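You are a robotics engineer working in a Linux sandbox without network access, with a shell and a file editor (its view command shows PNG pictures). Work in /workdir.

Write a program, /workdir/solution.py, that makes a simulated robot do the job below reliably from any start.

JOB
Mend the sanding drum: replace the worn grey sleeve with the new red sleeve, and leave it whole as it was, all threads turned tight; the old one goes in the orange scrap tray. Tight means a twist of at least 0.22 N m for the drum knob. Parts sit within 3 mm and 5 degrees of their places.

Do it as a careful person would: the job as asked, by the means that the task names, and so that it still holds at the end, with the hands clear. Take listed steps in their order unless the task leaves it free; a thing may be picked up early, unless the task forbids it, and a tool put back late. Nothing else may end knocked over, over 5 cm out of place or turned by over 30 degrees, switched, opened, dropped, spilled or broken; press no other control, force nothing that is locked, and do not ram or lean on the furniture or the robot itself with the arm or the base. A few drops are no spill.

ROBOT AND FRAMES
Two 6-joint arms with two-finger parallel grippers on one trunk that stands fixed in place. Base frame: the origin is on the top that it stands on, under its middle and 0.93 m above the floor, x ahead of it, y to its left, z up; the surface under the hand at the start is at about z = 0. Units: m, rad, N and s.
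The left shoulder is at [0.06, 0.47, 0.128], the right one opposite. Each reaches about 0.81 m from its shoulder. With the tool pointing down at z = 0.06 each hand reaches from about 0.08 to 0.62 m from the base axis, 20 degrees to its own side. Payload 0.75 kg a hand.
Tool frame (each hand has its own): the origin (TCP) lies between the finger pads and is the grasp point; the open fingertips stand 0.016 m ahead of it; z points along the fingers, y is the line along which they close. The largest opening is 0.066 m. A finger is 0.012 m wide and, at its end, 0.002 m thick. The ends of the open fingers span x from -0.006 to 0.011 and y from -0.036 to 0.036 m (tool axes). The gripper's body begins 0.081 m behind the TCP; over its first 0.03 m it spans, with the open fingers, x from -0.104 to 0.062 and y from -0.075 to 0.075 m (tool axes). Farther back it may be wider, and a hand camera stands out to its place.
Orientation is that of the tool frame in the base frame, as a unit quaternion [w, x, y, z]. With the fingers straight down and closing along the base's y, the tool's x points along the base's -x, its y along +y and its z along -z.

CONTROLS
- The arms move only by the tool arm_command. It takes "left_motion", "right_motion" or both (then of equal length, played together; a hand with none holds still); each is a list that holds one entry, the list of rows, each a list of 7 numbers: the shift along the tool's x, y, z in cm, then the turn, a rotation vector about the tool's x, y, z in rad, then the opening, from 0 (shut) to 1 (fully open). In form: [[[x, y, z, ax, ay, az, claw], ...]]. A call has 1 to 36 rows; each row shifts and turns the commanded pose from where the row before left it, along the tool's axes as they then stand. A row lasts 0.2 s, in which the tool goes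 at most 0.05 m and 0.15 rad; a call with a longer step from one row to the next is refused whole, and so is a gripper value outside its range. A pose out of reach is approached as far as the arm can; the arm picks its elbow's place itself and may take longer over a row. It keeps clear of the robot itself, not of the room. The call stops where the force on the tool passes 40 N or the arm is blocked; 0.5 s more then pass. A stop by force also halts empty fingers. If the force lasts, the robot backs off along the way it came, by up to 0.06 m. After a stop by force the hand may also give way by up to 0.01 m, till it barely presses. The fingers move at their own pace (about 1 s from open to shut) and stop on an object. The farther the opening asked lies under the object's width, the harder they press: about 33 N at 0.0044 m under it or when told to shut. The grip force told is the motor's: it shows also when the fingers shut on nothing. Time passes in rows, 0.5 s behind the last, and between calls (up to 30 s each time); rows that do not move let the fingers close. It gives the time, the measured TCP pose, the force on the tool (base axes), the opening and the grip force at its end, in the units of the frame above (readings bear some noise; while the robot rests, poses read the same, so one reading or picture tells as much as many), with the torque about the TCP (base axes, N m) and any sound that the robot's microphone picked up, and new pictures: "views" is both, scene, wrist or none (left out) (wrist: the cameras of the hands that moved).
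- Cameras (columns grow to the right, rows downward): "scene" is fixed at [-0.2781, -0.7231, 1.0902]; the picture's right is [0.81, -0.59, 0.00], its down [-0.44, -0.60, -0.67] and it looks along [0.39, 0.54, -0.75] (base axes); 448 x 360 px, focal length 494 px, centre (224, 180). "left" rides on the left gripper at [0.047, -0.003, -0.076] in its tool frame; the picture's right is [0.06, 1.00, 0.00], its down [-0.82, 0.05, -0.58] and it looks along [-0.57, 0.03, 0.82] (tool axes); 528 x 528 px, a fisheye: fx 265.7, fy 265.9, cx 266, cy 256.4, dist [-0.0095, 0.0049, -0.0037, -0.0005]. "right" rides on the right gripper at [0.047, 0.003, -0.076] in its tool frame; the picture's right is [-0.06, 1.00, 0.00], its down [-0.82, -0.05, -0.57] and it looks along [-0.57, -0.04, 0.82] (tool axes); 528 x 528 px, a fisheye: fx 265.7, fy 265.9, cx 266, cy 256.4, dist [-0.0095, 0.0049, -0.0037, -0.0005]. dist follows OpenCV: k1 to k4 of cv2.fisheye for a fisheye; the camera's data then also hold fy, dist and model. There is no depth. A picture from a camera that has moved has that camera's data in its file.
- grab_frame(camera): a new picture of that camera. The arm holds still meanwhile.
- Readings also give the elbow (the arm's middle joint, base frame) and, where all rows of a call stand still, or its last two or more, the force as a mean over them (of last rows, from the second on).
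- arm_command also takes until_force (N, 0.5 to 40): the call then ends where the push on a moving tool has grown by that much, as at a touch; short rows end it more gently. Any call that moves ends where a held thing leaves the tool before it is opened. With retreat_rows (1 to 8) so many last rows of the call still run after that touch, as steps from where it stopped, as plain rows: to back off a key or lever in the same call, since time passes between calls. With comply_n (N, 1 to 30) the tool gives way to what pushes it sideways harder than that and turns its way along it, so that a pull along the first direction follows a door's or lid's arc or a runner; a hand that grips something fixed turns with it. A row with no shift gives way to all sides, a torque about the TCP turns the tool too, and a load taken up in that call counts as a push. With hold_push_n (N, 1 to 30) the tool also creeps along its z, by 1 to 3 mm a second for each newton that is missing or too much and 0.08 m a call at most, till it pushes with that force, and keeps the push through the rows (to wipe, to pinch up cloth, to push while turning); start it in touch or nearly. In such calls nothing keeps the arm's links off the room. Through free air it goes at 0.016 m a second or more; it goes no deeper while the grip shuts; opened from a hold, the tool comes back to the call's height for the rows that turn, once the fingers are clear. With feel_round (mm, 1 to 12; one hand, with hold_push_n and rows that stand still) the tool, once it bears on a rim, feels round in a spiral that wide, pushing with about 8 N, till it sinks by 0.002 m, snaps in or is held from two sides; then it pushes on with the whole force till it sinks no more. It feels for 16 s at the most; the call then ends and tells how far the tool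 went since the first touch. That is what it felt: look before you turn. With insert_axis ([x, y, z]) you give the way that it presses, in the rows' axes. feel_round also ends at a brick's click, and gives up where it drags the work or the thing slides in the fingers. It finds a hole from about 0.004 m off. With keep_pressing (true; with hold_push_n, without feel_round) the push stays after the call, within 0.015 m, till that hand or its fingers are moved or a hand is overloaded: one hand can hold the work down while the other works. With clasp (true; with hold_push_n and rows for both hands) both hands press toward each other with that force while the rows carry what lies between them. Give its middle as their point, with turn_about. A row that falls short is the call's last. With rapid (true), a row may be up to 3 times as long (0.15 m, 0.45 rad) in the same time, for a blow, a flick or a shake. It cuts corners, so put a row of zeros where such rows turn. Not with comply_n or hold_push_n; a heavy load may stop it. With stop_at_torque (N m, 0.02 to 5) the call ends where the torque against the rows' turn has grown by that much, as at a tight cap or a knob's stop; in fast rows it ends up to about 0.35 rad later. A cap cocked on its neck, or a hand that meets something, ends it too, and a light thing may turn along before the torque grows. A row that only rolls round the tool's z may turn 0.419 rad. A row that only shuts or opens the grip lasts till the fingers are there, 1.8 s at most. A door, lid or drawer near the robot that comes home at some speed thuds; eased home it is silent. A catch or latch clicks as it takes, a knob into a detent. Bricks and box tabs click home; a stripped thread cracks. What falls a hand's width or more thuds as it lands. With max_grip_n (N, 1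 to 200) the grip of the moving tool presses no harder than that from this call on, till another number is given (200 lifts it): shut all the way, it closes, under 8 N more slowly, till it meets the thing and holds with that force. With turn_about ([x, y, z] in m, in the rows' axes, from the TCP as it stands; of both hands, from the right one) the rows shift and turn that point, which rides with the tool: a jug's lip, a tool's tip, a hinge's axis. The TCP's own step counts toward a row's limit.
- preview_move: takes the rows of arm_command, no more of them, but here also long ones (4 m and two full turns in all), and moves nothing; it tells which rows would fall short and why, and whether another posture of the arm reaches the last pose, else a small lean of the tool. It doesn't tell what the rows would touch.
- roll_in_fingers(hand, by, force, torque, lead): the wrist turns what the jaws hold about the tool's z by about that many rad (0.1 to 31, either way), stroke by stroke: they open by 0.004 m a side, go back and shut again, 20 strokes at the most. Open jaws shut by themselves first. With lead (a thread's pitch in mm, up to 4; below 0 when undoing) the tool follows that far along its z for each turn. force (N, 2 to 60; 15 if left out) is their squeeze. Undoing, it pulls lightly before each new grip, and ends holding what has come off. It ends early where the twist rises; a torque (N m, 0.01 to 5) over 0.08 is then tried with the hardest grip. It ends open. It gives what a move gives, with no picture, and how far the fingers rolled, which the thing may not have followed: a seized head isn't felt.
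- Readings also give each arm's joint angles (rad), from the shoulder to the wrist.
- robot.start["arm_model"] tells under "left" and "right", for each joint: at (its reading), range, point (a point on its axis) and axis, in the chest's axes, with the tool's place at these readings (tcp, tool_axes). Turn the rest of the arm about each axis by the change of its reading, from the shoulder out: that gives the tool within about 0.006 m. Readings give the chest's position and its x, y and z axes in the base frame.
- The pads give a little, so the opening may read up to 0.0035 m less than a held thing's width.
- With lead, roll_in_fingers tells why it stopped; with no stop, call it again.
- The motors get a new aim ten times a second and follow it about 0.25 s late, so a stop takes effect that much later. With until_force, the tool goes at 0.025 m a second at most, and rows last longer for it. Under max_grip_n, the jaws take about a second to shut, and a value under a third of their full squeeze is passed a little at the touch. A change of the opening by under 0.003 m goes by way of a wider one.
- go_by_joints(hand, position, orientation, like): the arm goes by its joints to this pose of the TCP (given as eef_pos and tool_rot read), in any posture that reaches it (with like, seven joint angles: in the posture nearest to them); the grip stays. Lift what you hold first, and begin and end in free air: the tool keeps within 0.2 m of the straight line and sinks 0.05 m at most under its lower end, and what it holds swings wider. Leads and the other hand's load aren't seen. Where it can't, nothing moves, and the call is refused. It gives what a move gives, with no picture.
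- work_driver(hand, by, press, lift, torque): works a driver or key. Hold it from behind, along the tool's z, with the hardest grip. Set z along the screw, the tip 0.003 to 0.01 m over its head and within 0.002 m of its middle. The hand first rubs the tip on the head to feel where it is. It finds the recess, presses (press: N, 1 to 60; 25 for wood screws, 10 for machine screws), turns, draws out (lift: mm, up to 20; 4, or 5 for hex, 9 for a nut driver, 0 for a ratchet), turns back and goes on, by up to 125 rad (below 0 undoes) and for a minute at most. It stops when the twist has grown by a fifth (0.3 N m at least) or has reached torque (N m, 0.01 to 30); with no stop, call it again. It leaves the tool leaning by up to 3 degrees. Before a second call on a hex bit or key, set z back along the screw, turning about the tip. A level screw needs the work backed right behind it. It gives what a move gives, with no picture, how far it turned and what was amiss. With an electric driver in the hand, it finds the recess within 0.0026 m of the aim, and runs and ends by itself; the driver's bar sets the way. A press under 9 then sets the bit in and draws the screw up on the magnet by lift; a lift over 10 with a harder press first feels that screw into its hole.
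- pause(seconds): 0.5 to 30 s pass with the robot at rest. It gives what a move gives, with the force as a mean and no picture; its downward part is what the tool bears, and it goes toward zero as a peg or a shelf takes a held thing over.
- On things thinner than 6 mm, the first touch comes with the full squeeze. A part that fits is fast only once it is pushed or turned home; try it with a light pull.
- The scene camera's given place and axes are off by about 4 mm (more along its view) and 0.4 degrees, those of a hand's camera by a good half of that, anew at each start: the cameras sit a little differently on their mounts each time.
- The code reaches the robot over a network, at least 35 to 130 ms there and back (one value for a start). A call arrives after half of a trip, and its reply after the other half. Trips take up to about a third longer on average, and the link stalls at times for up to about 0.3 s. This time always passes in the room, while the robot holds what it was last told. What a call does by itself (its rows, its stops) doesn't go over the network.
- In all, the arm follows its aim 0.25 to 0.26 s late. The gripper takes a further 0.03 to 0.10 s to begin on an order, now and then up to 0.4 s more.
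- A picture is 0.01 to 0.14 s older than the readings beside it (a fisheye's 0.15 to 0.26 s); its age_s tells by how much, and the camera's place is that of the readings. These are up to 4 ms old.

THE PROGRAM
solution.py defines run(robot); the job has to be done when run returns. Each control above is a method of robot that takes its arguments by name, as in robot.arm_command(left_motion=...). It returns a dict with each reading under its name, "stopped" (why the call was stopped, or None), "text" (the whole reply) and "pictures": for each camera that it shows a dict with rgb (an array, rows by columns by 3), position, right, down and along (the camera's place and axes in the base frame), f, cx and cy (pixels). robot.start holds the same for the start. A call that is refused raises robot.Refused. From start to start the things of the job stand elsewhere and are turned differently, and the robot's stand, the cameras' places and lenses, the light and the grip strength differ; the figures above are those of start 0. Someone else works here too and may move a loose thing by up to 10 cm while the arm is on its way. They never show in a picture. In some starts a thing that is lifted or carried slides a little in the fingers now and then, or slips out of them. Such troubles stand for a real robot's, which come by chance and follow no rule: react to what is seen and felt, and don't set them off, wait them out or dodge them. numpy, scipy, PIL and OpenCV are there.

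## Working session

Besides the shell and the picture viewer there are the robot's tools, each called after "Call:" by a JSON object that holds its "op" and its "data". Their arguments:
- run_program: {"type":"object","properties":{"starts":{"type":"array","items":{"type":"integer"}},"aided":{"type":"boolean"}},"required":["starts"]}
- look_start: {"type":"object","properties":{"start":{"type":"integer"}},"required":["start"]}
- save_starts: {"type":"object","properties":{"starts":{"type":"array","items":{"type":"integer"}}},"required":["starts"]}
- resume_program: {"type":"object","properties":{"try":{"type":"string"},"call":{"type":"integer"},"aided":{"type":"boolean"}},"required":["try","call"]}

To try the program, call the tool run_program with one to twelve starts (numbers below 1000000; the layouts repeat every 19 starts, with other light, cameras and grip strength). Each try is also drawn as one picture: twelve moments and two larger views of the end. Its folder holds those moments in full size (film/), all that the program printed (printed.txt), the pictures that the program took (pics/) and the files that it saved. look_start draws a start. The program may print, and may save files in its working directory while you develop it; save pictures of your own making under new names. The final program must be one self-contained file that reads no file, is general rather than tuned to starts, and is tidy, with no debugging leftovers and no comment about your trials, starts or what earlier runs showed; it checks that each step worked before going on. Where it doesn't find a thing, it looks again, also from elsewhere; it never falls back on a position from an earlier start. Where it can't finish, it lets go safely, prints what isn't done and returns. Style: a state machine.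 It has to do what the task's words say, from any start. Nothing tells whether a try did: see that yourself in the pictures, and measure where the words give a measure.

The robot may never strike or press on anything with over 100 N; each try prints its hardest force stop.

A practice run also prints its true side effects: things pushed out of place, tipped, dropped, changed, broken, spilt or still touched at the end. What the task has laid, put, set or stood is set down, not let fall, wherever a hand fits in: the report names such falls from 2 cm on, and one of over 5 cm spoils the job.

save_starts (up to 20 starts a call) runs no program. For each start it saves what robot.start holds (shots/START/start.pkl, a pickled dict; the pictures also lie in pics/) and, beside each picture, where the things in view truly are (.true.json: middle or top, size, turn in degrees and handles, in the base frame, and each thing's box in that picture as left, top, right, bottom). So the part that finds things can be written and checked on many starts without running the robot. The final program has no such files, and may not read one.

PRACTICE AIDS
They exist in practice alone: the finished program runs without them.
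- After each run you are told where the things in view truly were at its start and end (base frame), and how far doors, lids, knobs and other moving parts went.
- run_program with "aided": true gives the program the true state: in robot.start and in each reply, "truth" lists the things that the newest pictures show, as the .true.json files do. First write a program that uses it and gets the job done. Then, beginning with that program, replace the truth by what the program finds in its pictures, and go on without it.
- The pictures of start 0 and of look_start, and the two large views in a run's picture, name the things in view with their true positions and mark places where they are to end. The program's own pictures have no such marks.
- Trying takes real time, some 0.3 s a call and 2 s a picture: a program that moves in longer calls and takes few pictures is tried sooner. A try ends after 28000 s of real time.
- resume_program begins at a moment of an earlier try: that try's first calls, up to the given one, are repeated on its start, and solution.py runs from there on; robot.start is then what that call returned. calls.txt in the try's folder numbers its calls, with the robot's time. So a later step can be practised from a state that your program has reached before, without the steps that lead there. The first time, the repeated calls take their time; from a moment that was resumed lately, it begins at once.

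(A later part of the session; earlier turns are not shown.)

```bash
cd /workdir && wc -l src/* && cat src/5_job.py
```

```text
   90 src/0_head.py
  222 src/1_view.py
  328 src/2_shape.py
  229 src/3_arm.py
  143 src/4_plan.py
  753 src/5_job.py
 1765 total


# ---------------------------------------------------------------- the job

HOME = np.array([0.33, 0.45, 0.23])     # of the left hand; the right one's is opposite
FIRST_LOOKS = ((0.26, 0.16), (0.34, 0.13))
FURTHER_LOOKS = ((0.2, 0.3), (0.42, 0.3))

SPANNER = 0.0362                        # opening that drives the knob's flats without dragging the stand
STROKE_START = 2.43                     # last joint's angle that leaves room for five sixths of a turn
LOOSE_RISE = 0.0061                     # the knob stands this far over its seat in the thread's first turn
SNUG_RISE = 0.0012                      # and this far when a stroke may bring it onto the washer
TWIST_ENOUGH, TWIST_AMPLE = 0.38, 0.58  # as read, with the wrist's friction; more would turn the stand
MOST_STEPS, MOST_TROUBLES = 60, 20


def headroom(p):
    """How high the hand may go here: things hang from the wall over the sides of the bench."""
    return 0.29 if abs(p[1]) < 0.26 else 0.24


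class Job:
    """The state machine. A state is a method that does one step, checks it and returns the next state."""

    def __init__(self, robot):
        self.robot = robot
        self.arms = [Arm(robot, side) for side in ('left', 'right')]
        self.arm = self.arms[0]         # the arm at work
        self.board = None
        self.things = {}                # pose of the stand, the tray and each part that is off the stand
        self.missed = {}                # where a thing was not seen while a part was being handled
        self.stack = self.wanted = None  # parts on the stand from below: now, and at the end
        self.part = self.leg = None     # what is being carried, and how
        self.grip = self.taken = None   # its pose in the tool frame while the fingers hold it: now, and at first
        self.put_R = None               # how the tool is turned to put it down
        self.fallen = None              # sighting of a part that has to be stood up
        self.tight = False
        self.strokes = self.steps = self.troubles = 0
        self.failures = Trouble, robot.Refused, ValueError

    def run(self):
        state = self.find_board
        while state:
            try:
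                state = state()
            except self.failures as trouble:
                print(f'Trouble in {state.__name__}: {trouble}')
                self.troubles += 1
                state = self.recover if self.troubles <= MOST_TROUBLES else self.give_up

    # ------------------------------------------------------------ moving about

    def travel(self, arm, p, R):
        """To a height that is clear above and below, across, and on to the pose."""
        top = min(headroom(arm.p), headroom(p))
        poses = [(at_height(q, np.clip(q[2], TRAVEL_Z, top)), S) for q, S in ((arm.p, arm.R), (p, R))
                 if not TRAVEL_Z - 0.01 < q[2] < top + 0.01]
        arm.move(*poses, (p, R), step=0.012 if self.grip and arm is self.arm else 0.03)

    def go_home(self, arm):
        home = HOME * [1, arm.sign, 1]
        if np.linalg.norm(arm.p - home) > 0.03:
            self.travel(arm, home, down(0))

    def go_home_all(self):
        for arm in sorted(self.arms, key=lambda arm: arm is not self.arm):
            self.go_home(arm)

    def use(self, arm):
        """Put this arm to work, and the other out of its way."""
        self.go_home(self.arms[arm is self.arms[0]])
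        self.arm = arm

    def pose_to_put(self, p, R):
        """The tool's pose near R that sets the held part upright on the point p."""
        local_p, local_R = self.grip
        axis = R @ local_R[:, 2]
        R = rot(unit(np.cross(axis, UP)) * np.arccos(np.clip(axis[2], -1, 1))) @ R
        return self.arm.reaching(p, R, local_p)

    def let_go(self):
        self.arm.jaws(HOLDS[self.part].opening)
        self.grip = None

    # ------------------------------------------------------------ seeing

    def look(self):
        return self.arm.look(self.board)

    def shape(self, name):
        if name == 'grey' and self.scrapped():
            return SCRAP
        if name != 'stand' or self.stack is None:
            return SHAPES[name]
        return drum([part for part in self.stack if not (self.grip and part == self.part == 'knob')])

    def expect(self, view, name, front=()):
        """The thing at its last known pose, with what may hide it."""
        if name != 'stand' and 'stand' in self.things:
            front = [*front, self.expect(view, 'stand')]
        return Sighting(view, self.shape(name), *self.things.get(name, (np.zeros(3), np.eye(3))), front)

    def in_tray(self, p):
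        tray_p, tray_R = self.things.get('tray', (UP * np.nan, np.eye(3)))
        return bool(np.all(np.abs((p - tray_p) @ tray_R)[:2] < [0.04, 0.03]))

    def ground(self, p):
        """The point under p on the board or on the table."""
        return at_height(p, MAT_Z * (self.board.margin(p) > 0))

    def floor(self, p):
        """The point under p in the tray or on the ground."""
        return at_height(p, self.things['tray'][0][2] + TRAY_FLOOR) if self.in_tray(p) else self.ground(p)

    def note(self, name, p, R):
        self.things[name] = self.ground(p) if name == 'tray' else self.floor(p), rot(UP * np.arctan2(R[1, 0], R[0, 0]))

    def search(self, view, name, front, beyond):
        """The thing anywhere on the board, or so far beyond it, where no other thing is; or None."""
        behind = self.expect(view, name, front).behind
        taken = [(p, 0.07 if key == 'stand' else 0.035) for key, (p, _) in self.things.items()
                 if key != name and 'tray' not in (key, name)]
        spots = np.array([self.ground(p) for p in self.board.spots(0.035, -beyond)])
        fits = []
        if name == 'grey' and 'tray' in self.things:
            floor = self.things['tray'][0] + grid([-0.017, 0.017], [-0.017, 0.017], [TRAY_FLOOR])
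            fits = [fit for fit in find(view, SCRAP, floor, behind) if self.in_tray(fit.p)]
        for fit in fits or find(view, SHAPES[name], spots, behind):
            if all(apart(fit.p, p) > room for p, room in taken):
                self.note(name, fit.p, fit.R)
                return fit
        return None

    def search_fallen(self, view, name, near=None):
        """The part however it lies, on the ground, on the stand's foot or on its top; or None."""
        stand = self.things['stand'][0]
        spots = np.array([self.floor(p) for p in self.board.spots(0.008, -0.1)])
        spots[apart(spots, stand) < 0.062, 2] += 0.015
        others = [p for key, (p, _) in self.things.items() if key not in ('tray', name)]
        top = stand + grid(span(0.016, 0.008), span(0.016, 0.008), [entry_of(name) - 0.023])
        spots = np.vstack([spots[np.all([apart(spots, p) > 0.035 for p in others], 0)], top])
        agree, contrast = 0.75, 0.18
        if near is not None:
            agree, contrast = 0.62, 0.36
            spots = spots[np.linalg.norm((spots - near) * [1, 1, 0.3], axis=1) < 0.035]
        for fit in find_fallen(view, FALLEN[name], spots, self.expect(view, name).behind):
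            if fit.agree > agree and fit.contrast() > contrast:
                on_stud = 'washer' in self.stack and apart(fit.middle, stand) < 0.012 and fit.R[2, 2] > 0.96
                return None if on_stud else fit
        return None

    def track(self, view, name, front=(), heights=(0.0,)):
        """The thing at about its last place, which is noted anew; if it is gone it is forgotten."""
        expected = self.expect(view, name, front)
        fit = expected.search_level(0.006, heights, turn=0.12)
        if not fit.sure(1.15) or apart(fit.p, expected.p) > 0.005:
            fit = max(fit, expected.search_level(0.016, heights, turn=0.5), key=Sighting.score)
        unmoved = fit.agree > 0.68 and fit.match()[0] > 0.05 and apart(fit.p, expected.p) < 0.005
        if not (unmoved or fit.sure()):
            del self.things[name]
            return None
        self.note(name, fit.p, fit.R)
        return fit

    def sight(self, view, name, front=(), heights=(0.0,)):
        fit = self.track(view, name, front, heights)
        if fit is None:
            raise Trouble(f'the {name} is not where it was')
        return fit

    def look_round(self, view, near, front=()):
        """See that the things around a point are in their places, but for one just missed and found there."""
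        for name, (p, R) in list(self.things.items()):
            in_sight = apart(p, near) < 0.2 and self.expect(view, name, front).exposed() > 0.7
            if in_sight and not self.track(view, name, front):
                before, self.missed[name, self.part] = self.missed.get((name, self.part)), p
                if before is None or apart(before, p) > 0.01:
                    raise Trouble(f'the {name} is not where it was')
                self.things[name] = p, R

    def knob_on(self, stand):
        """The knob on the stand, and how far it stands over its seat; None if it is not there."""
        guess = Sighting(stand.view, SHAPES['knob'], stand.on_axis(SEATS[3] + 0.004))
        fit = guess.search(grid(span(0.001, 0.0005), span(0.001, 0.0005), span(0.006, 0.0015)),
                           np.outer(span(0.5, 0.1), UP), [0.0005, 0.0005, 0.004, 0.01, 0.01, 0.1])
        there = fit.sure() or fit.agree > 0.9 and fit.exposed() > 0.7
        return (fit, fit.p[2] - self.things['stand'][0][2] - SEATS[3]) if there else (None, None)

    def sight_part(self, view):
        """Where the part to be taken stands, on the board or on the stand, and how it is turned."""
        if self.part not in self.stack:
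            fit = self.sight(view, self.part)
            return fit.p + UP * np.clip(self.things[self.part][0][2] - fit.p[2], -0.002, 0.002), fit.R
        stand = self.sight(view, 'stand')
        seat = at_height(stand.on_axis(SEATS[self.stack.index(self.part)]), self.place_of(self.part)[0][2])
        if self.part != 'knob':
            return seat, np.eye(3)
        knob, rise = self.knob_on(stand)
        if knob is None:
            raise Trouble('the knob is not on the stand')
        return seat + UP * rise, knob.R

    def see_held(self, view):
        """The part in the fingers; its pose in the tool frame is noted."""
        arm, shape = self.arm, SHAPES[self.part]
        if abs(arm.opening - HOLDS[self.part].width) > 0.007:
            raise Trouble(f'the {self.part} has left the fingers')
        core = [Sighting(view, BARE_STAND, self.things['stand'][0])] if 'stand' in self.things else []
        guess = Sighting(view, shape, arm.p + arm.R @ self.grip[0], arm.R @ self.grip[1], core)
        sight_axes = arm.R @ rot([0, -0.46, 0])
        sigma = [0.004, 0.001, 0.004, 0.02, 0.15, 0.1 if shape.period else 1e-4]
        fit = Sighting(view, shape, guess.p, guess.R, core).refine(sigma, arm.R)
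        for far, enough in ((1, 0.9), (2.5, 0.62)):
            if fit.agree < enough:
                shifts = grid(span(0.007 * far, 0.0006), span(0.0006, 0.0006), span(0.008 * far, 0.002))
                turns = np.outer(span(0.24 * far, 0.06), arm.R[:, 1])
                other = guess.search(shifts @ sight_axes.T, turns, sigma, arm.R)
                fit = other if other.agree > fit.agree + 0.04 else fit
        if fit.agree < 0.62:
            raise Trouble(f'the {self.part} does not sit right in the fingers')
        self.grip = (fit.p - arm.p) @ arm.R, arm.R.T @ fit.R
        return fit

    def held_over_stand(self, heights=(0.0,)):
        """The stand, and where the held part's underside is from the middle of the stand's foot."""
        view = self.look()
        held = self.see_held(view)
        stand = self.sight(view, 'stand', [held], heights)
        height = held.p[2] - stand.p[2]
        return stand, held.p - stand.on_axis(height) + UP * height

    # ------------------------------------------------------------ states: finding things

    def find_board(self):
        """Look from above with both hands, and fix the board where the two arms agree it is."""
        shots = []
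        for arm in self.arms:
            arm.calibrate(self.robot.start['pictures'][arm.side])
        for looks in (FIRST_LOOKS, FURTHER_LOOKS):
            for arm in self.arms:
                self.use(arm)
                arm.jaws(arm.WIDEST)
                for x, y in looks:
                    self.travel(arm, np.array([x, y * arm.sign, headroom((x, y))]), down(0))
                    picture = arm.snap()
                    arm.calibrate(picture)
                    shots.append((arm, picture, arm.read_p, arm.read_R, arm.opening))

            def locate_all(board):
                views = [arm.view_from(*shot) for arm, *shot in shots]
                return np.array([board.locate(view, 0.07) for view in views]), views, board

            boards = [board for arm, *shot in shots for board in Board.search(arm.view_from(*shot))[:2]]
            counts, views, board = max(map(locate_all, boards), key=lambda found: found[0].sum())
            good = np.flatnonzero(counts > 140)
            if {shots[k][0] for k in good} == set(self.arms):
                break
        else:
            raise Trouble('the kit board is not in sight')
        seen = np.array([complex(*shots[k][0].tool_in(views[k])[0][:2]) for k in good])
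        read = np.array([complex(*shots[k][2][:2]) for k in good])
        turn = np.angle(np.vdot(seen - seen.mean(), read - read.mean()))
        centre = read.mean() + (complex(*board.p[:2]) - seen.mean()) * np.exp(1j * turn)
        counts, views, self.board = locate_all(Board(centre.real, centre.imag, board.yaw + turn))
        for k in good[np.argsort(counts[good])]:
            shots[k][0].adopt(views[k], *shots[k][2:4])
        return self.survey

    def overviews(self):
        """Views from several places above the board, by each hand in turn or by the one that holds a part."""
        for x, y in ((-0.01, 0.15), (0.09, 0.17), (-0.08, 0.1), (0.02, 0.3), (0.0, 0.02)):
            for arm in [self.arm] if self.grip else sorted(self.arms, key=lambda arm: arm is not self.arm):
                self.use(arm)
                p = max(self.board.p[0] + x, 0.19), self.board.p[1] + y * arm.sign
                self.travel(arm, at_height(p, headroom(p)), down(0, self.leg.lean if self.grip else 0))
                view = self.look()
                yield view, [self.see_held(view)] if self.grip else []

    def read_stack(self, stand):
        """The parts on the stand, from below: each shows its colour, and the top one adds to the outline."""
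        def fit(stack):
            return Sighting(stand.view, drum(stack), self.things['stand'][0]).search_level(0.003)

        colours = [Sighting(stand.view, SHAPES['grey'], stand.on_axis(z)).looks('black', *SLEEVES) for z in SEATS[:2]]
        stack = list(takewhile(lambda name: name in SLEEVES, colours))
< truncated lines 294-438 >
...p, turned):
        """Shut the fingers on the part that stands at p."""
        arm = self.arm
        arm.jaws(0)
        if abs(arm.opening - HOLDS[self.part].width) > 0.004:
            raise Trouble(f'the fingers have missed the {self.part}')
        local_p = (p - arm.p) @ arm.R
        local_R = arm.R.T @ turned
        self.grip = self.taken = local_p - [0, (local_p + local_R @ SHAPES[self.part].middle)[1], 0], local_R

    def has_slid(self):
        (p, R), (p0, R0) = self.grip, self.taken
        return np.linalg.norm(p - p0) > 0.005 or tilt_of(R0.T @ R) > 0.08

    def fetch(self):
        R = down(self.leg.yaw_from, self.leg.lean)
        self.come_over(R)
        self.take_hold(*self.close_in(R))
        return self.lift

    def lift(self):
        """Raise the part straight up, off the stand or the board, and see that it has come along."""
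        arm, name = self.arm, self.part
        if name in self.stack:
            clear = self.things['stand'][0][2] + entry_of(name) + 0.003
            self.stack, self.tight = self.stack[:-1], False
        else:
            clear = self.things.pop(name)[0][2] + 0.008
        p, R = arm.p, arm.R
        for _ in range(3):
            arm.move((at_height(p, clear + 0.01 - (R @ self.grip[0])[2]), R), step=0.005)
            if self.see_held(self.look()).p[2] > clear:
                return self.deliver
        raise Trouble(f'the {name} does not come up')

    def target(self):
        to = self.leg.to
        return self.things[to][0] + UP * TRAY_FLOOR * (to == 'tray') if isinstance(to, str) else to

    def deliver(self):
        """Carry the part to high over its place, and see that the place is as it was."""
        place = self.target()
        p, R = self.pose_to_put(place, down(self.leg.yaw_to, self.leg.lean))
        if self.part == 'knob' and self.bound_for('stand'):
            p, R = self.pose_to_put(place, down(self.arm.bearing(place) + STROKE_START))
        self.travel(self.arm, at_height(p, TRAVEL_Z), R)
        view = self.look()
        self.look_round(view, place, [self.see_held(view)])
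        self.put_R = R
        return self.fit if self.bound_for('stand') else self.set_down

    def bound_for(self, name):
        return isinstance(self.leg.to, str) and self.leg.to == name

    def lower_and_release(self, place):
        arm = self.arm
        arm.settle(*self.pose_to_put(place + UP * 0.008, self.put_R), within=0.004, tries=2)
        p, R = self.pose_to_put(place, self.put_R)
        for beyond in (0.001, 0.004):
            if arm.p[2] > p[2] + 0.003:
                arm.move((at_height(arm.p, p[2] - beyond), R), step=0.003, touching=True)
        self.note(self.part, arm.p + arm.R @ self.grip[0], arm.R @ self.grip[1])
        self.let_go()
        arm.move((arm.p + UP * 0.06, arm.R), step=0.012)

    def set_down(self):
        """Stand the part on the board or in the tray, and see that it stands there."""
        place = self.target()
        self.arm.move(self.pose_to_put(place + UP * 0.015, self.put_R), step=0.012)
        self.see_held(self.look())
        self.lower_and_release(place)
        self.sight(self.look(), self.part)
        return self.plan

    def fit(self):
        """Line the part up with the stand's axis and slide it down to its seat."""
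        arm, name = self.arm, self.part
        entry = entry_of(name)
        within = 0.0013 if name in SLEEVES else 0.0007
        hover = self.pose_to_put(self.things['stand'][0] + UP * (entry + 0.005), self.put_R)
        for _ in range(5):
            arm.move((hover[0] + UP * 0.002, hover[1]), step=0.008)
            for _ in range(4):
                arm.settle(*hover, within=within)
                stand, offset = self.held_over_stand()
                hover = self.pose_to_put(stand.on_axis(entry + 0.003), self.put_R)
                upright = tilt_of(arm.R @ self.grip[1]) < 0.04 or arm.spare(*hover) < 0.002
                if np.hypot(*offset[:2]) < 1.3 * within and offset[2] < entry + 0.006 and upright:
                    break
            arm.move((at_height(arm.p, hover[0][2] - 0.0105), hover[1]), step=0.002, touching=True)
            stand, offset = self.held_over_stand()
            if offset[2] < entry - (0.002 if name == 'knob' else 0.0035):
                break
        else:
            raise Trouble(f'the {name} does not go onto the stand')
        if name == 'knob':
            self.stack = self.stack + [name]
            self.strokes = 0
            return self.screw
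        seat, beyond = SEATS[len(self.stack)], 0.001
        for allowed in (0.003, 0.0045, 0.006):
            arm.move(self.pose_to_put(stand.on_axis(seat - beyond), self.put_R), step=0.004, touching=True)
            stand, offset = self.held_over_stand()
            if offset[2] < seat + allowed:
                break
            beyond = min(beyond + offset[2] - seat, 0.008)
        else:
            raise Trouble(f'the {name} does not go down to its seat')
        self.stack = self.stack + [name]
        self.let_go()
        arm.move((at_height(arm.p, TRAVEL_Z), arm.R), step=0.012)
        self.sight(self.look(), 'stand')
        return self.plan

    # ------------------------------------------------------------ states: a part that has fallen

    def take_fallen(self, yaw, lean):
        """Come down on the fallen part with the hand leaning, looking again on the way, and shut the fingers."""
        arm, name, fit, R = self.arm, self.part, self.fallen, down(yaw, lean)
        goal = pinch_of(name, fit) - R @ PINCH
        arm.jaws(arm.WIDEST)
        self.travel(arm, at_height(goal, TRAVEL_Z), down(yaw))
        arm.move((at_height(goal, TRAVEL_Z), R))
        for over, reach in ((0.07, 0.016), (0.035, 0.006)):
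            arm.move((goal + UP * over, R), step=0.012)
            view = self.look()
            guess = Sighting(view, fit.shape, fit.p, fit.R, self.expect(view, name).behind)
            fit = guess.search(grid(*[span(reach, 0.0015)] * 3), np.zeros((1, 3)), np.repeat([0.003, 0.1], 3))
            if fit.agree < 0.5:
                raise Trouble(f'the {name} does not lie where it seemed to')
            goal = pinch_of(name, fit) - R @ PINCH
        arm.settle(goal + UP * 0.03, R, within=0.002, tries=3)
        for _ in range(2):
            arm.move((goal, R), step=0.005, touching=True)
        arm.jaws(0)
        if arm.opening < 0.01:
            raise Trouble(f'the fingers have missed the {name}')
        return (fit.middle - arm.p) @ arm.R * [1, 0, 1], arm.R.T @ fit.R

    def right_up(self):
        """Take up the fallen part and set it on a free spot, turned as far upright as the hand can lean."""
        self.steps += 1
        if self.steps > MOST_STEPS:
            return self.give_up
        planner = Planner(self.arms, self.board, self.things, self.part)
        pinch = pinch_of(self.part, self.fallen)
        arm, yaw, lean, last_lean = planner.righting(pinch, self.fallen.R[:, 2], self.in_tray(pinch) and 'tray')
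        spot, last_yaw = planner.room_to_lean(arm, last_lean)
        self.use(arm)
        middle, turned = self.take_fallen(yaw, lean)
        arm.move((at_height(arm.p, TRAVEL_Z), arm.R), (at_height(arm.p, TRAVEL_Z), down(yaw)), step=0.008)
        R = down(last_yaw, last_lean)
        p = spot + UP * self.fallen.shape.depth(R @ turned) - R @ middle
        p[2] = max(p[2], spot[2] + 0.004 - (HAND @ R[2]).min())
        high = at_height(p, TRAVEL_Z)
        arm.move((high, down(last_yaw)), (high, R), (p + UP * 0.04, R), step=0.012)
        self.look()
        arm.settle(p + UP * 0.01, R, within=0.003, tries=2)
        arm.move((p, R), step=0.003, touching=True)
        arm.jaws(arm.WIDEST)
        arm.move((high, R), (high, down(last_yaw)), step=0.012)
        return self.survey

    # ------------------------------------------------------------ states: the knob

    def centre_on_knob(self, within):
        """Look, and set the open fingers square round the knob; returns its pose."""
        arm = self.arm
        p, turned = self.sight_part(self.look())
        R = down(yaw_of(arm.R))
        R = self.square_to(turned, R) if within < 0.001 else R
        arm.settle(grasp_point('knob', p, R), R, within)
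        return p, turned

    def reach_knob(self, way):
        """Set the open fingers round the knob, wound back to turn it that way; returns its pose and rise."""
        arm = self.arm
        self.strokes += 1
        if self.strokes > 24:
            raise Trouble('the knob turns without end')
        seat = self.place_of('knob')[0]
        if apart(arm.p, seat) > 0.015 or arm.p[2] > seat[2] + 0.045:
            self.come_over(down(0))
            arm.roll(arm.q[5] - way * STROKE_START)
            p, turned = self.close_in(down(yaw_of(arm.R)))
        else:
            self.let_go()
            self.centre_on_knob(0.003)
            arm.roll(arm.q[5] - way * STROKE_START)
            p, turned = self.centre_on_knob(0.0008)
        return p, turned, p[2] - seat[2]

    def bear_down(self, p, turned):
        """Hold the knob firmly and lean on it a little, so that the thread takes and the stand stays put."""
        self.take_hold(p, turned)
        self.arm.move((self.arm.p - UP * 0.0025, self.arm.R), step=0.002, touching=True)

    def holds_square(self):
        """Whether the held knob's axis is that of the wrist."""
        p, R = self.grip
        return np.hypot(*p[:2]) < 0.002 and np.hypot(*R[:2, 2]) < 0.045

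    def unscrew(self):
        """One stroke that undoes the knob; at the thread's end with a firm hold and a try to lift it."""
        arm = self.arm
        p, turned, rise = self.reach_knob(-1)
        last = rise > LOOSE_RISE - 0.0015 * (self.strokes > 8)
        if last or rise < SNUG_RISE and self.strokes > 3:
            self.take_hold(p, turned)
        else:
            arm.jaws(SPANNER)
        if arm.roll(arm.q[5] - arm.ROLL_LIMIT, step=0.3, stop_at_torque=0.7) or not last:
            return self.unscrew
        low = arm.p, arm.R
        arm.move((arm.p + UP * 0.008, arm.R), step=0.002, touching=True)
        if self.held_over_stand(heights=(0, 0.004, 0.008))[1][2] > SEATS[3] + 0.0105:
            return self.lift
        arm.move(low, step=0.002, touching=True)
        return self.unscrew

    def screw(self):
        """One stroke that runs the knob down, with a firm hold at the thread's start and near the seat."""
        arm, rise = self.arm, LOOSE_RISE
        if not (self.grip and self.holds_square() and arm.q[5] > 0):
            p, turned, rise = self.reach_knob(1)
            if rise > 0.004 and self.strokes > 8:
                self.strokes = 0
                return self.unscrew
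            if SNUG_RISE < rise < LOOSE_RISE:
                arm.jaws(SPANNER)
            else:
                self.bear_down(p, turned)
        stopped = arm.roll(arm.q[5] + arm.ROLL_LIMIT, step=0.3, stop_at_torque=0.22)
        if rise >= LOOSE_RISE:
            offset = self.held_over_stand()[1]
            if offset[2] > STUD_TOP - 0.0015 or np.hypot(*offset[:2]) > 0.003:
                self.stack = self.stack[:-1]
                raise Trouble('the knob has come off the stud')
        return self.tighten if stopped or arm.torque > 0.2 else self.screw

    def tighten(self):
        """Turn the seated knob on in small steps till the twist is well over what is asked."""
        arm = self.arm
        p, turned, rise = self.reach_knob(1)
        if rise > SNUG_RISE:
            return self.screw
        self.bear_down(p, turned)
        width, loaded, slipping = arm.opening, 0, False
        while arm.q[5] > 0.3 - arm.ROLL_LIMIT and not self.tight and not slipping:
            stopped = arm.roll(0.25 if arm.torque < 0.15 else 0.1, step=0.06)
            loaded += arm.torque > TWIST_ENOUGH
            slipping = stopped or arm.opening > width + 0.002
            self.tight = arm.torque > TWIST_AMPLE or loaded >= (1 if slipping else 4)
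        self.let_go()
        return self.plan if self.tight else self.tighten

    # ------------------------------------------------------------ states: the end

    def inspect(self):
        """See that the drum is whole with its knob down, and that the worn sleeve is in the tray."""
        arm = self.arm
        arm.move((at_height(arm.p, TRAVEL_Z), arm.R), step=0.012)
        knob, rise = self.knob_on(self.sight(self.look(), 'stand'))
        if knob is None or rise > 0.0025:
            self.tight = False
            raise Trouble('the knob is not down on its seat')
        for view, _ in self.overviews():
            if min(self.expect(view, name).exposed() for name in ('tray', 'grey')) > 0.8:
                self.sight(view, 'tray')
                self.sight(view, 'grey')
                break
        return self.finish if self.scrapped() else self.plan

    def finish(self):
        self.go_home_all()
        print('Done: the drum has its new sleeve, the knob is tight and the worn sleeve is in the tray.')

    def get_clear(self):
        """Let go of all but a part that is being carried, and go straight up."""
        arm = self.arm
        if self.part and (not self.grip or self.part in self.stack or arm.opening < 0.01):
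            self.let_go()
        arm.move((at_height(arm.p, TRAVEL_Z), arm.R), step=0.008)

    def put_aside(self):
        """Set down on a free spot whatever the hand holds."""
        if self.grip:
            here = self.ground(self.arm.p), None
            planner = Planner(self.arms, self.board, self.things, self.part)
            leg = planner.route(here, here, False, (self.arm, self.leg.lean))
            p, self.put_R = self.pose_to_put(leg.to + UP * 0.03, down(leg.yaw_to, leg.lean))
            self.travel(self.arm, p, self.put_R)
            self.lower_and_release(leg.to)

    def recover(self):
        """Get clear, put down a part that sits badly in the fingers, and take stock anew."""
        if self.board is None:
            return self.find_board
        self.get_clear()
        if self.grip:
            try:
                self.see_held(self.look())
                if not self.has_slid():
                    return self.survey
            except Trouble:
                self.get_clear()
            self.put_aside()
        return self.survey

    def give_up(self):
        """Put down what is held, get the hands clear and tell what is left to do."""
        for step in (self.get_clear, self.put_aside, self.go_home_all):
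            try:
                step()
            except self.failures as trouble:
                print(f'Trouble in {step.__name__}: {trouble}')
        stack = self.stack or []
        left = [f'put the {name} on the drum' for name in self.wanted or ['red'] if name not in stack]
        left += ['tighten the knob'] * (not self.tight) + ['put the grey in the tray'] * (not self.scrapped())
        print('Not done:', '; '.join(left) or 'the last check')


def run(robot):
    Job(robot).run()
```

```bash
cd /workdir && sed -n 288,442p src/5_job.py
```

```text
                return stack + ['washer', 'knob']
            washer = Sighting(stand.view, SHAPES['washer'], fit(stack).on_axis(SEATS[2]))
            if washer.looks('black', 'steel') == 'steel':
                washer.refine([0.001, 0.001, 0.001, 0.01, 0.01, 1e-4])
                if self.part != 'washer' or washer.agree > 0.62 and washer.match()[0] > 0.3:      # not cocked
                    stack.append('washer')
        while len(stack) > 1 and fit(stack).agree < fit(stack[:-1]).agree - 0.01:
            stack.pop()
        return stack

    def read_stand(self, view, beyond):
        """Find the stand and note what is on it; returns whether this view shows that well."""
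        stand = self.search(view, 'stand', [], beyond)
        if not (stand and 0.11 < apart(stand.p, view.t) < 0.25 and stand.exposed() > 0.9
                and view.shows(stand.on_axis(SEATS[3] + SHAPES['knob'].height))):
            return False
        stack = self.read_stack(stand)
        if self.steps == 0 and sorted(stack) != ['grey', 'knob', 'washer', 'yellow']:
            return False
        self.stack, self.wanted = stack, self.wanted or [name.replace('grey', 'red') for name in stack]
        return True

    def examine(self, name, near):
        """Look closely at a part found anew; it is noted if it stands free, and else its sighting returned."""
        over = near + UP * 0.045
        ways = Planner(self.arms, self.board, self.things, name).costs(over[None])
        (arm, lean), (cost, yaw) = min(ways.items(), key=lambda way: way[1][0][0])
        if cost[0] > 90:
            return None
        self.use(arm)
        arm.jaws(arm.WIDEST)
        self.travel(arm, grasp_point(name, over, down(yaw[0], lean)), down(yaw[0], lean))
        fit = self.search_fallen(self.look(), name, near)
        if fit and tilt_of(fit.R) < 0.2 and apart(fit.middle, self.things['stand'][0]) > 0.075:
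            self.note(name, fit.p, fit.R)
            return None
        if fit:
            self.things.pop(name, None)
        return fit

    def survey(self):
        """Find the stand, what is on it, the tray and all loose parts."""
        stack_read = bool(self.grip)
        for count, (view, front) in enumerate(chain(self.overviews(), self.overviews())):
            beyond = 0.01 if count < 2 else 0.1
            stack_read |= not self.grip and self.read_stand(view, beyond)
            if not stack_read:
                continue
            loose = [name for name in SHAPES if name not in self.stack + [self.part] * bool(self.grip)]
            self.things = {name: self.things[name] for name in loose if name in self.things}
            for name in list(self.things):
                if self.expect(view, name, front).exposed() > 0.7:
                    self.track(view, name, front)
            lost = [name for name in loose if name not in self.things
                    and (name == self.part or not self.search(view, name, front, beyond))]
            if not self.grip and set(lost) <= set(FALLEN) and (lost == [self.part] or lost and count > 5):
                name = lost[0]
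                rough = self.search(view, name, front, beyond) or count > 2 and self.search_fallen(view, name)
                self.fallen = rough and self.examine(name, rough.middle)
                if self.fallen:
                    self.part = name
                    return self.right_up
            if set(loose) <= set(self.things):
                return self.plan
        print('Not all things are in sight.')
        return self.give_up

    # ------------------------------------------------------------ states: carrying parts

    def scrapped(self):
        return 'grey' in self.things and self.in_tray(self.things['grey'][0])

    def place_of(self, name):
        """A part's place, and the thing that it lies within."""
        if name in self.stack:
            return self.things['stand'][0] + UP * SEATS[self.stack.index(name)], 'stand'
        return self.things[name][0], 'tray' if self.in_tray(self.things[name][0]) else None

    def plan(self):
        """Choose the next part and its way: down to the worn sleeve, that into the tray, then up again."""
        self.steps += 1
        if self.steps > MOST_STEPS:
            return self.give_up
        level = len(self.stack)
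        in_order = self.stack == self.wanted[:level]
        if not self.grip:
            if not in_order:
                self.part = self.stack[-1]
            elif not self.scrapped():
                self.part = 'grey'
            elif level < len(self.wanted):
                self.part = self.wanted[level]
            elif self.tight:
                return self.inspect
            else:
                self.part = 'knob'
        name = self.part
        if name == 'grey':
            goal = self.things['tray'][0], 'tray'
        else:
            goal = self.things['stand'][0] + UP * SEATS[self.wanted.index(name)], 'stand'
        direct = name == 'grey' or (in_order and self.scrapped() and self.wanted.index(name) in (level, level - 1))
        planner = Planner(self.arms, self.board, self.things, name)
        if self.grip:
            self.leg = planner.route(goal, goal, direct, (self.arm, self.leg.lean))
            return self.deliver
        self.leg = planner.route(self.place_of(name), goal, direct)
        self.use(self.leg.arm)
        self.strokes = 0
        if name == 'knob' and name in self.stack:
            return self.screw if in_order else self.unscrew
        return self.fetch

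    def come_over(self, R):
        """Bring the open hand high over the part, and see that all is still where it was."""
        self.arm.jaws(HOLDS[self.part].opening)
        place = self.place_of(self.part)[0]
        self.travel(self.arm, at_height(grasp_point(self.part, place, R), TRAVEL_Z), R)
        self.look_round(self.look(), place)

    def close_in(self, R):
        """Lower the open fingers to just over the part, look again, and go down round it."""
        arm, name = self.arm, self.part
        place = self.place_of(name)[0]
        over = UP * (SHAPES[name].height - HOLDS[name].height + 0.013 + 0.008 * (name == 'knob' and name in self.stack))
        arm.move((grasp_point(name, place, R) + over, R))
        p, turned = self.sight_part(self.look())
        if name == 'knob':
            R = self.square_to(turned, R)
        goal = grasp_point(name, p, R)
        arm.settle(goal + over - UP * 0.002, R, within=0.002, tries=3)
        arm.move((goal, R), step=0.006)
        arm.settle(goal, R, within=0.001)
        if abs(arm.p[2] - goal[2]) > 0.004:
            raise Trouble(f'the fingers do not get down round the {name}')
        return p, turned

    @staticmethod
    def square_to(knob_R, R):
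        """The tool's turn near R at which the fingers meet two flats of the knob."""
        return rot(UP * wrap(np.arctan2(knob_R[1, 0], knob_R[0, 0]) - yaw_of(R), np.pi / 3)) @ R

    def take_hold(self, p, turned):
        """Shut the fingers on the part that stands at p."""
        arm = self.arm
        arm.jaws(0)
        if abs(arm.opening - HOLDS[self.part].width) > 0.004:
            raise Trouble(f'the fingers have missed the {self.part}')
        local_p = (p - arm.p) @ arm.R
        local_R = arm.R.T @ turned
        self.grip = self.taken = local_p - [0, (local_p + local_R @ SHAPES[self.part].middle)[1], 0], local_R

    def has_slid(self):
        (p, R), (p0, R0) = self.grip, self.taken
        return np.linalg.norm(p - p0) > 0.005 or tilt_of(R0.T @ R) > 0.08
```

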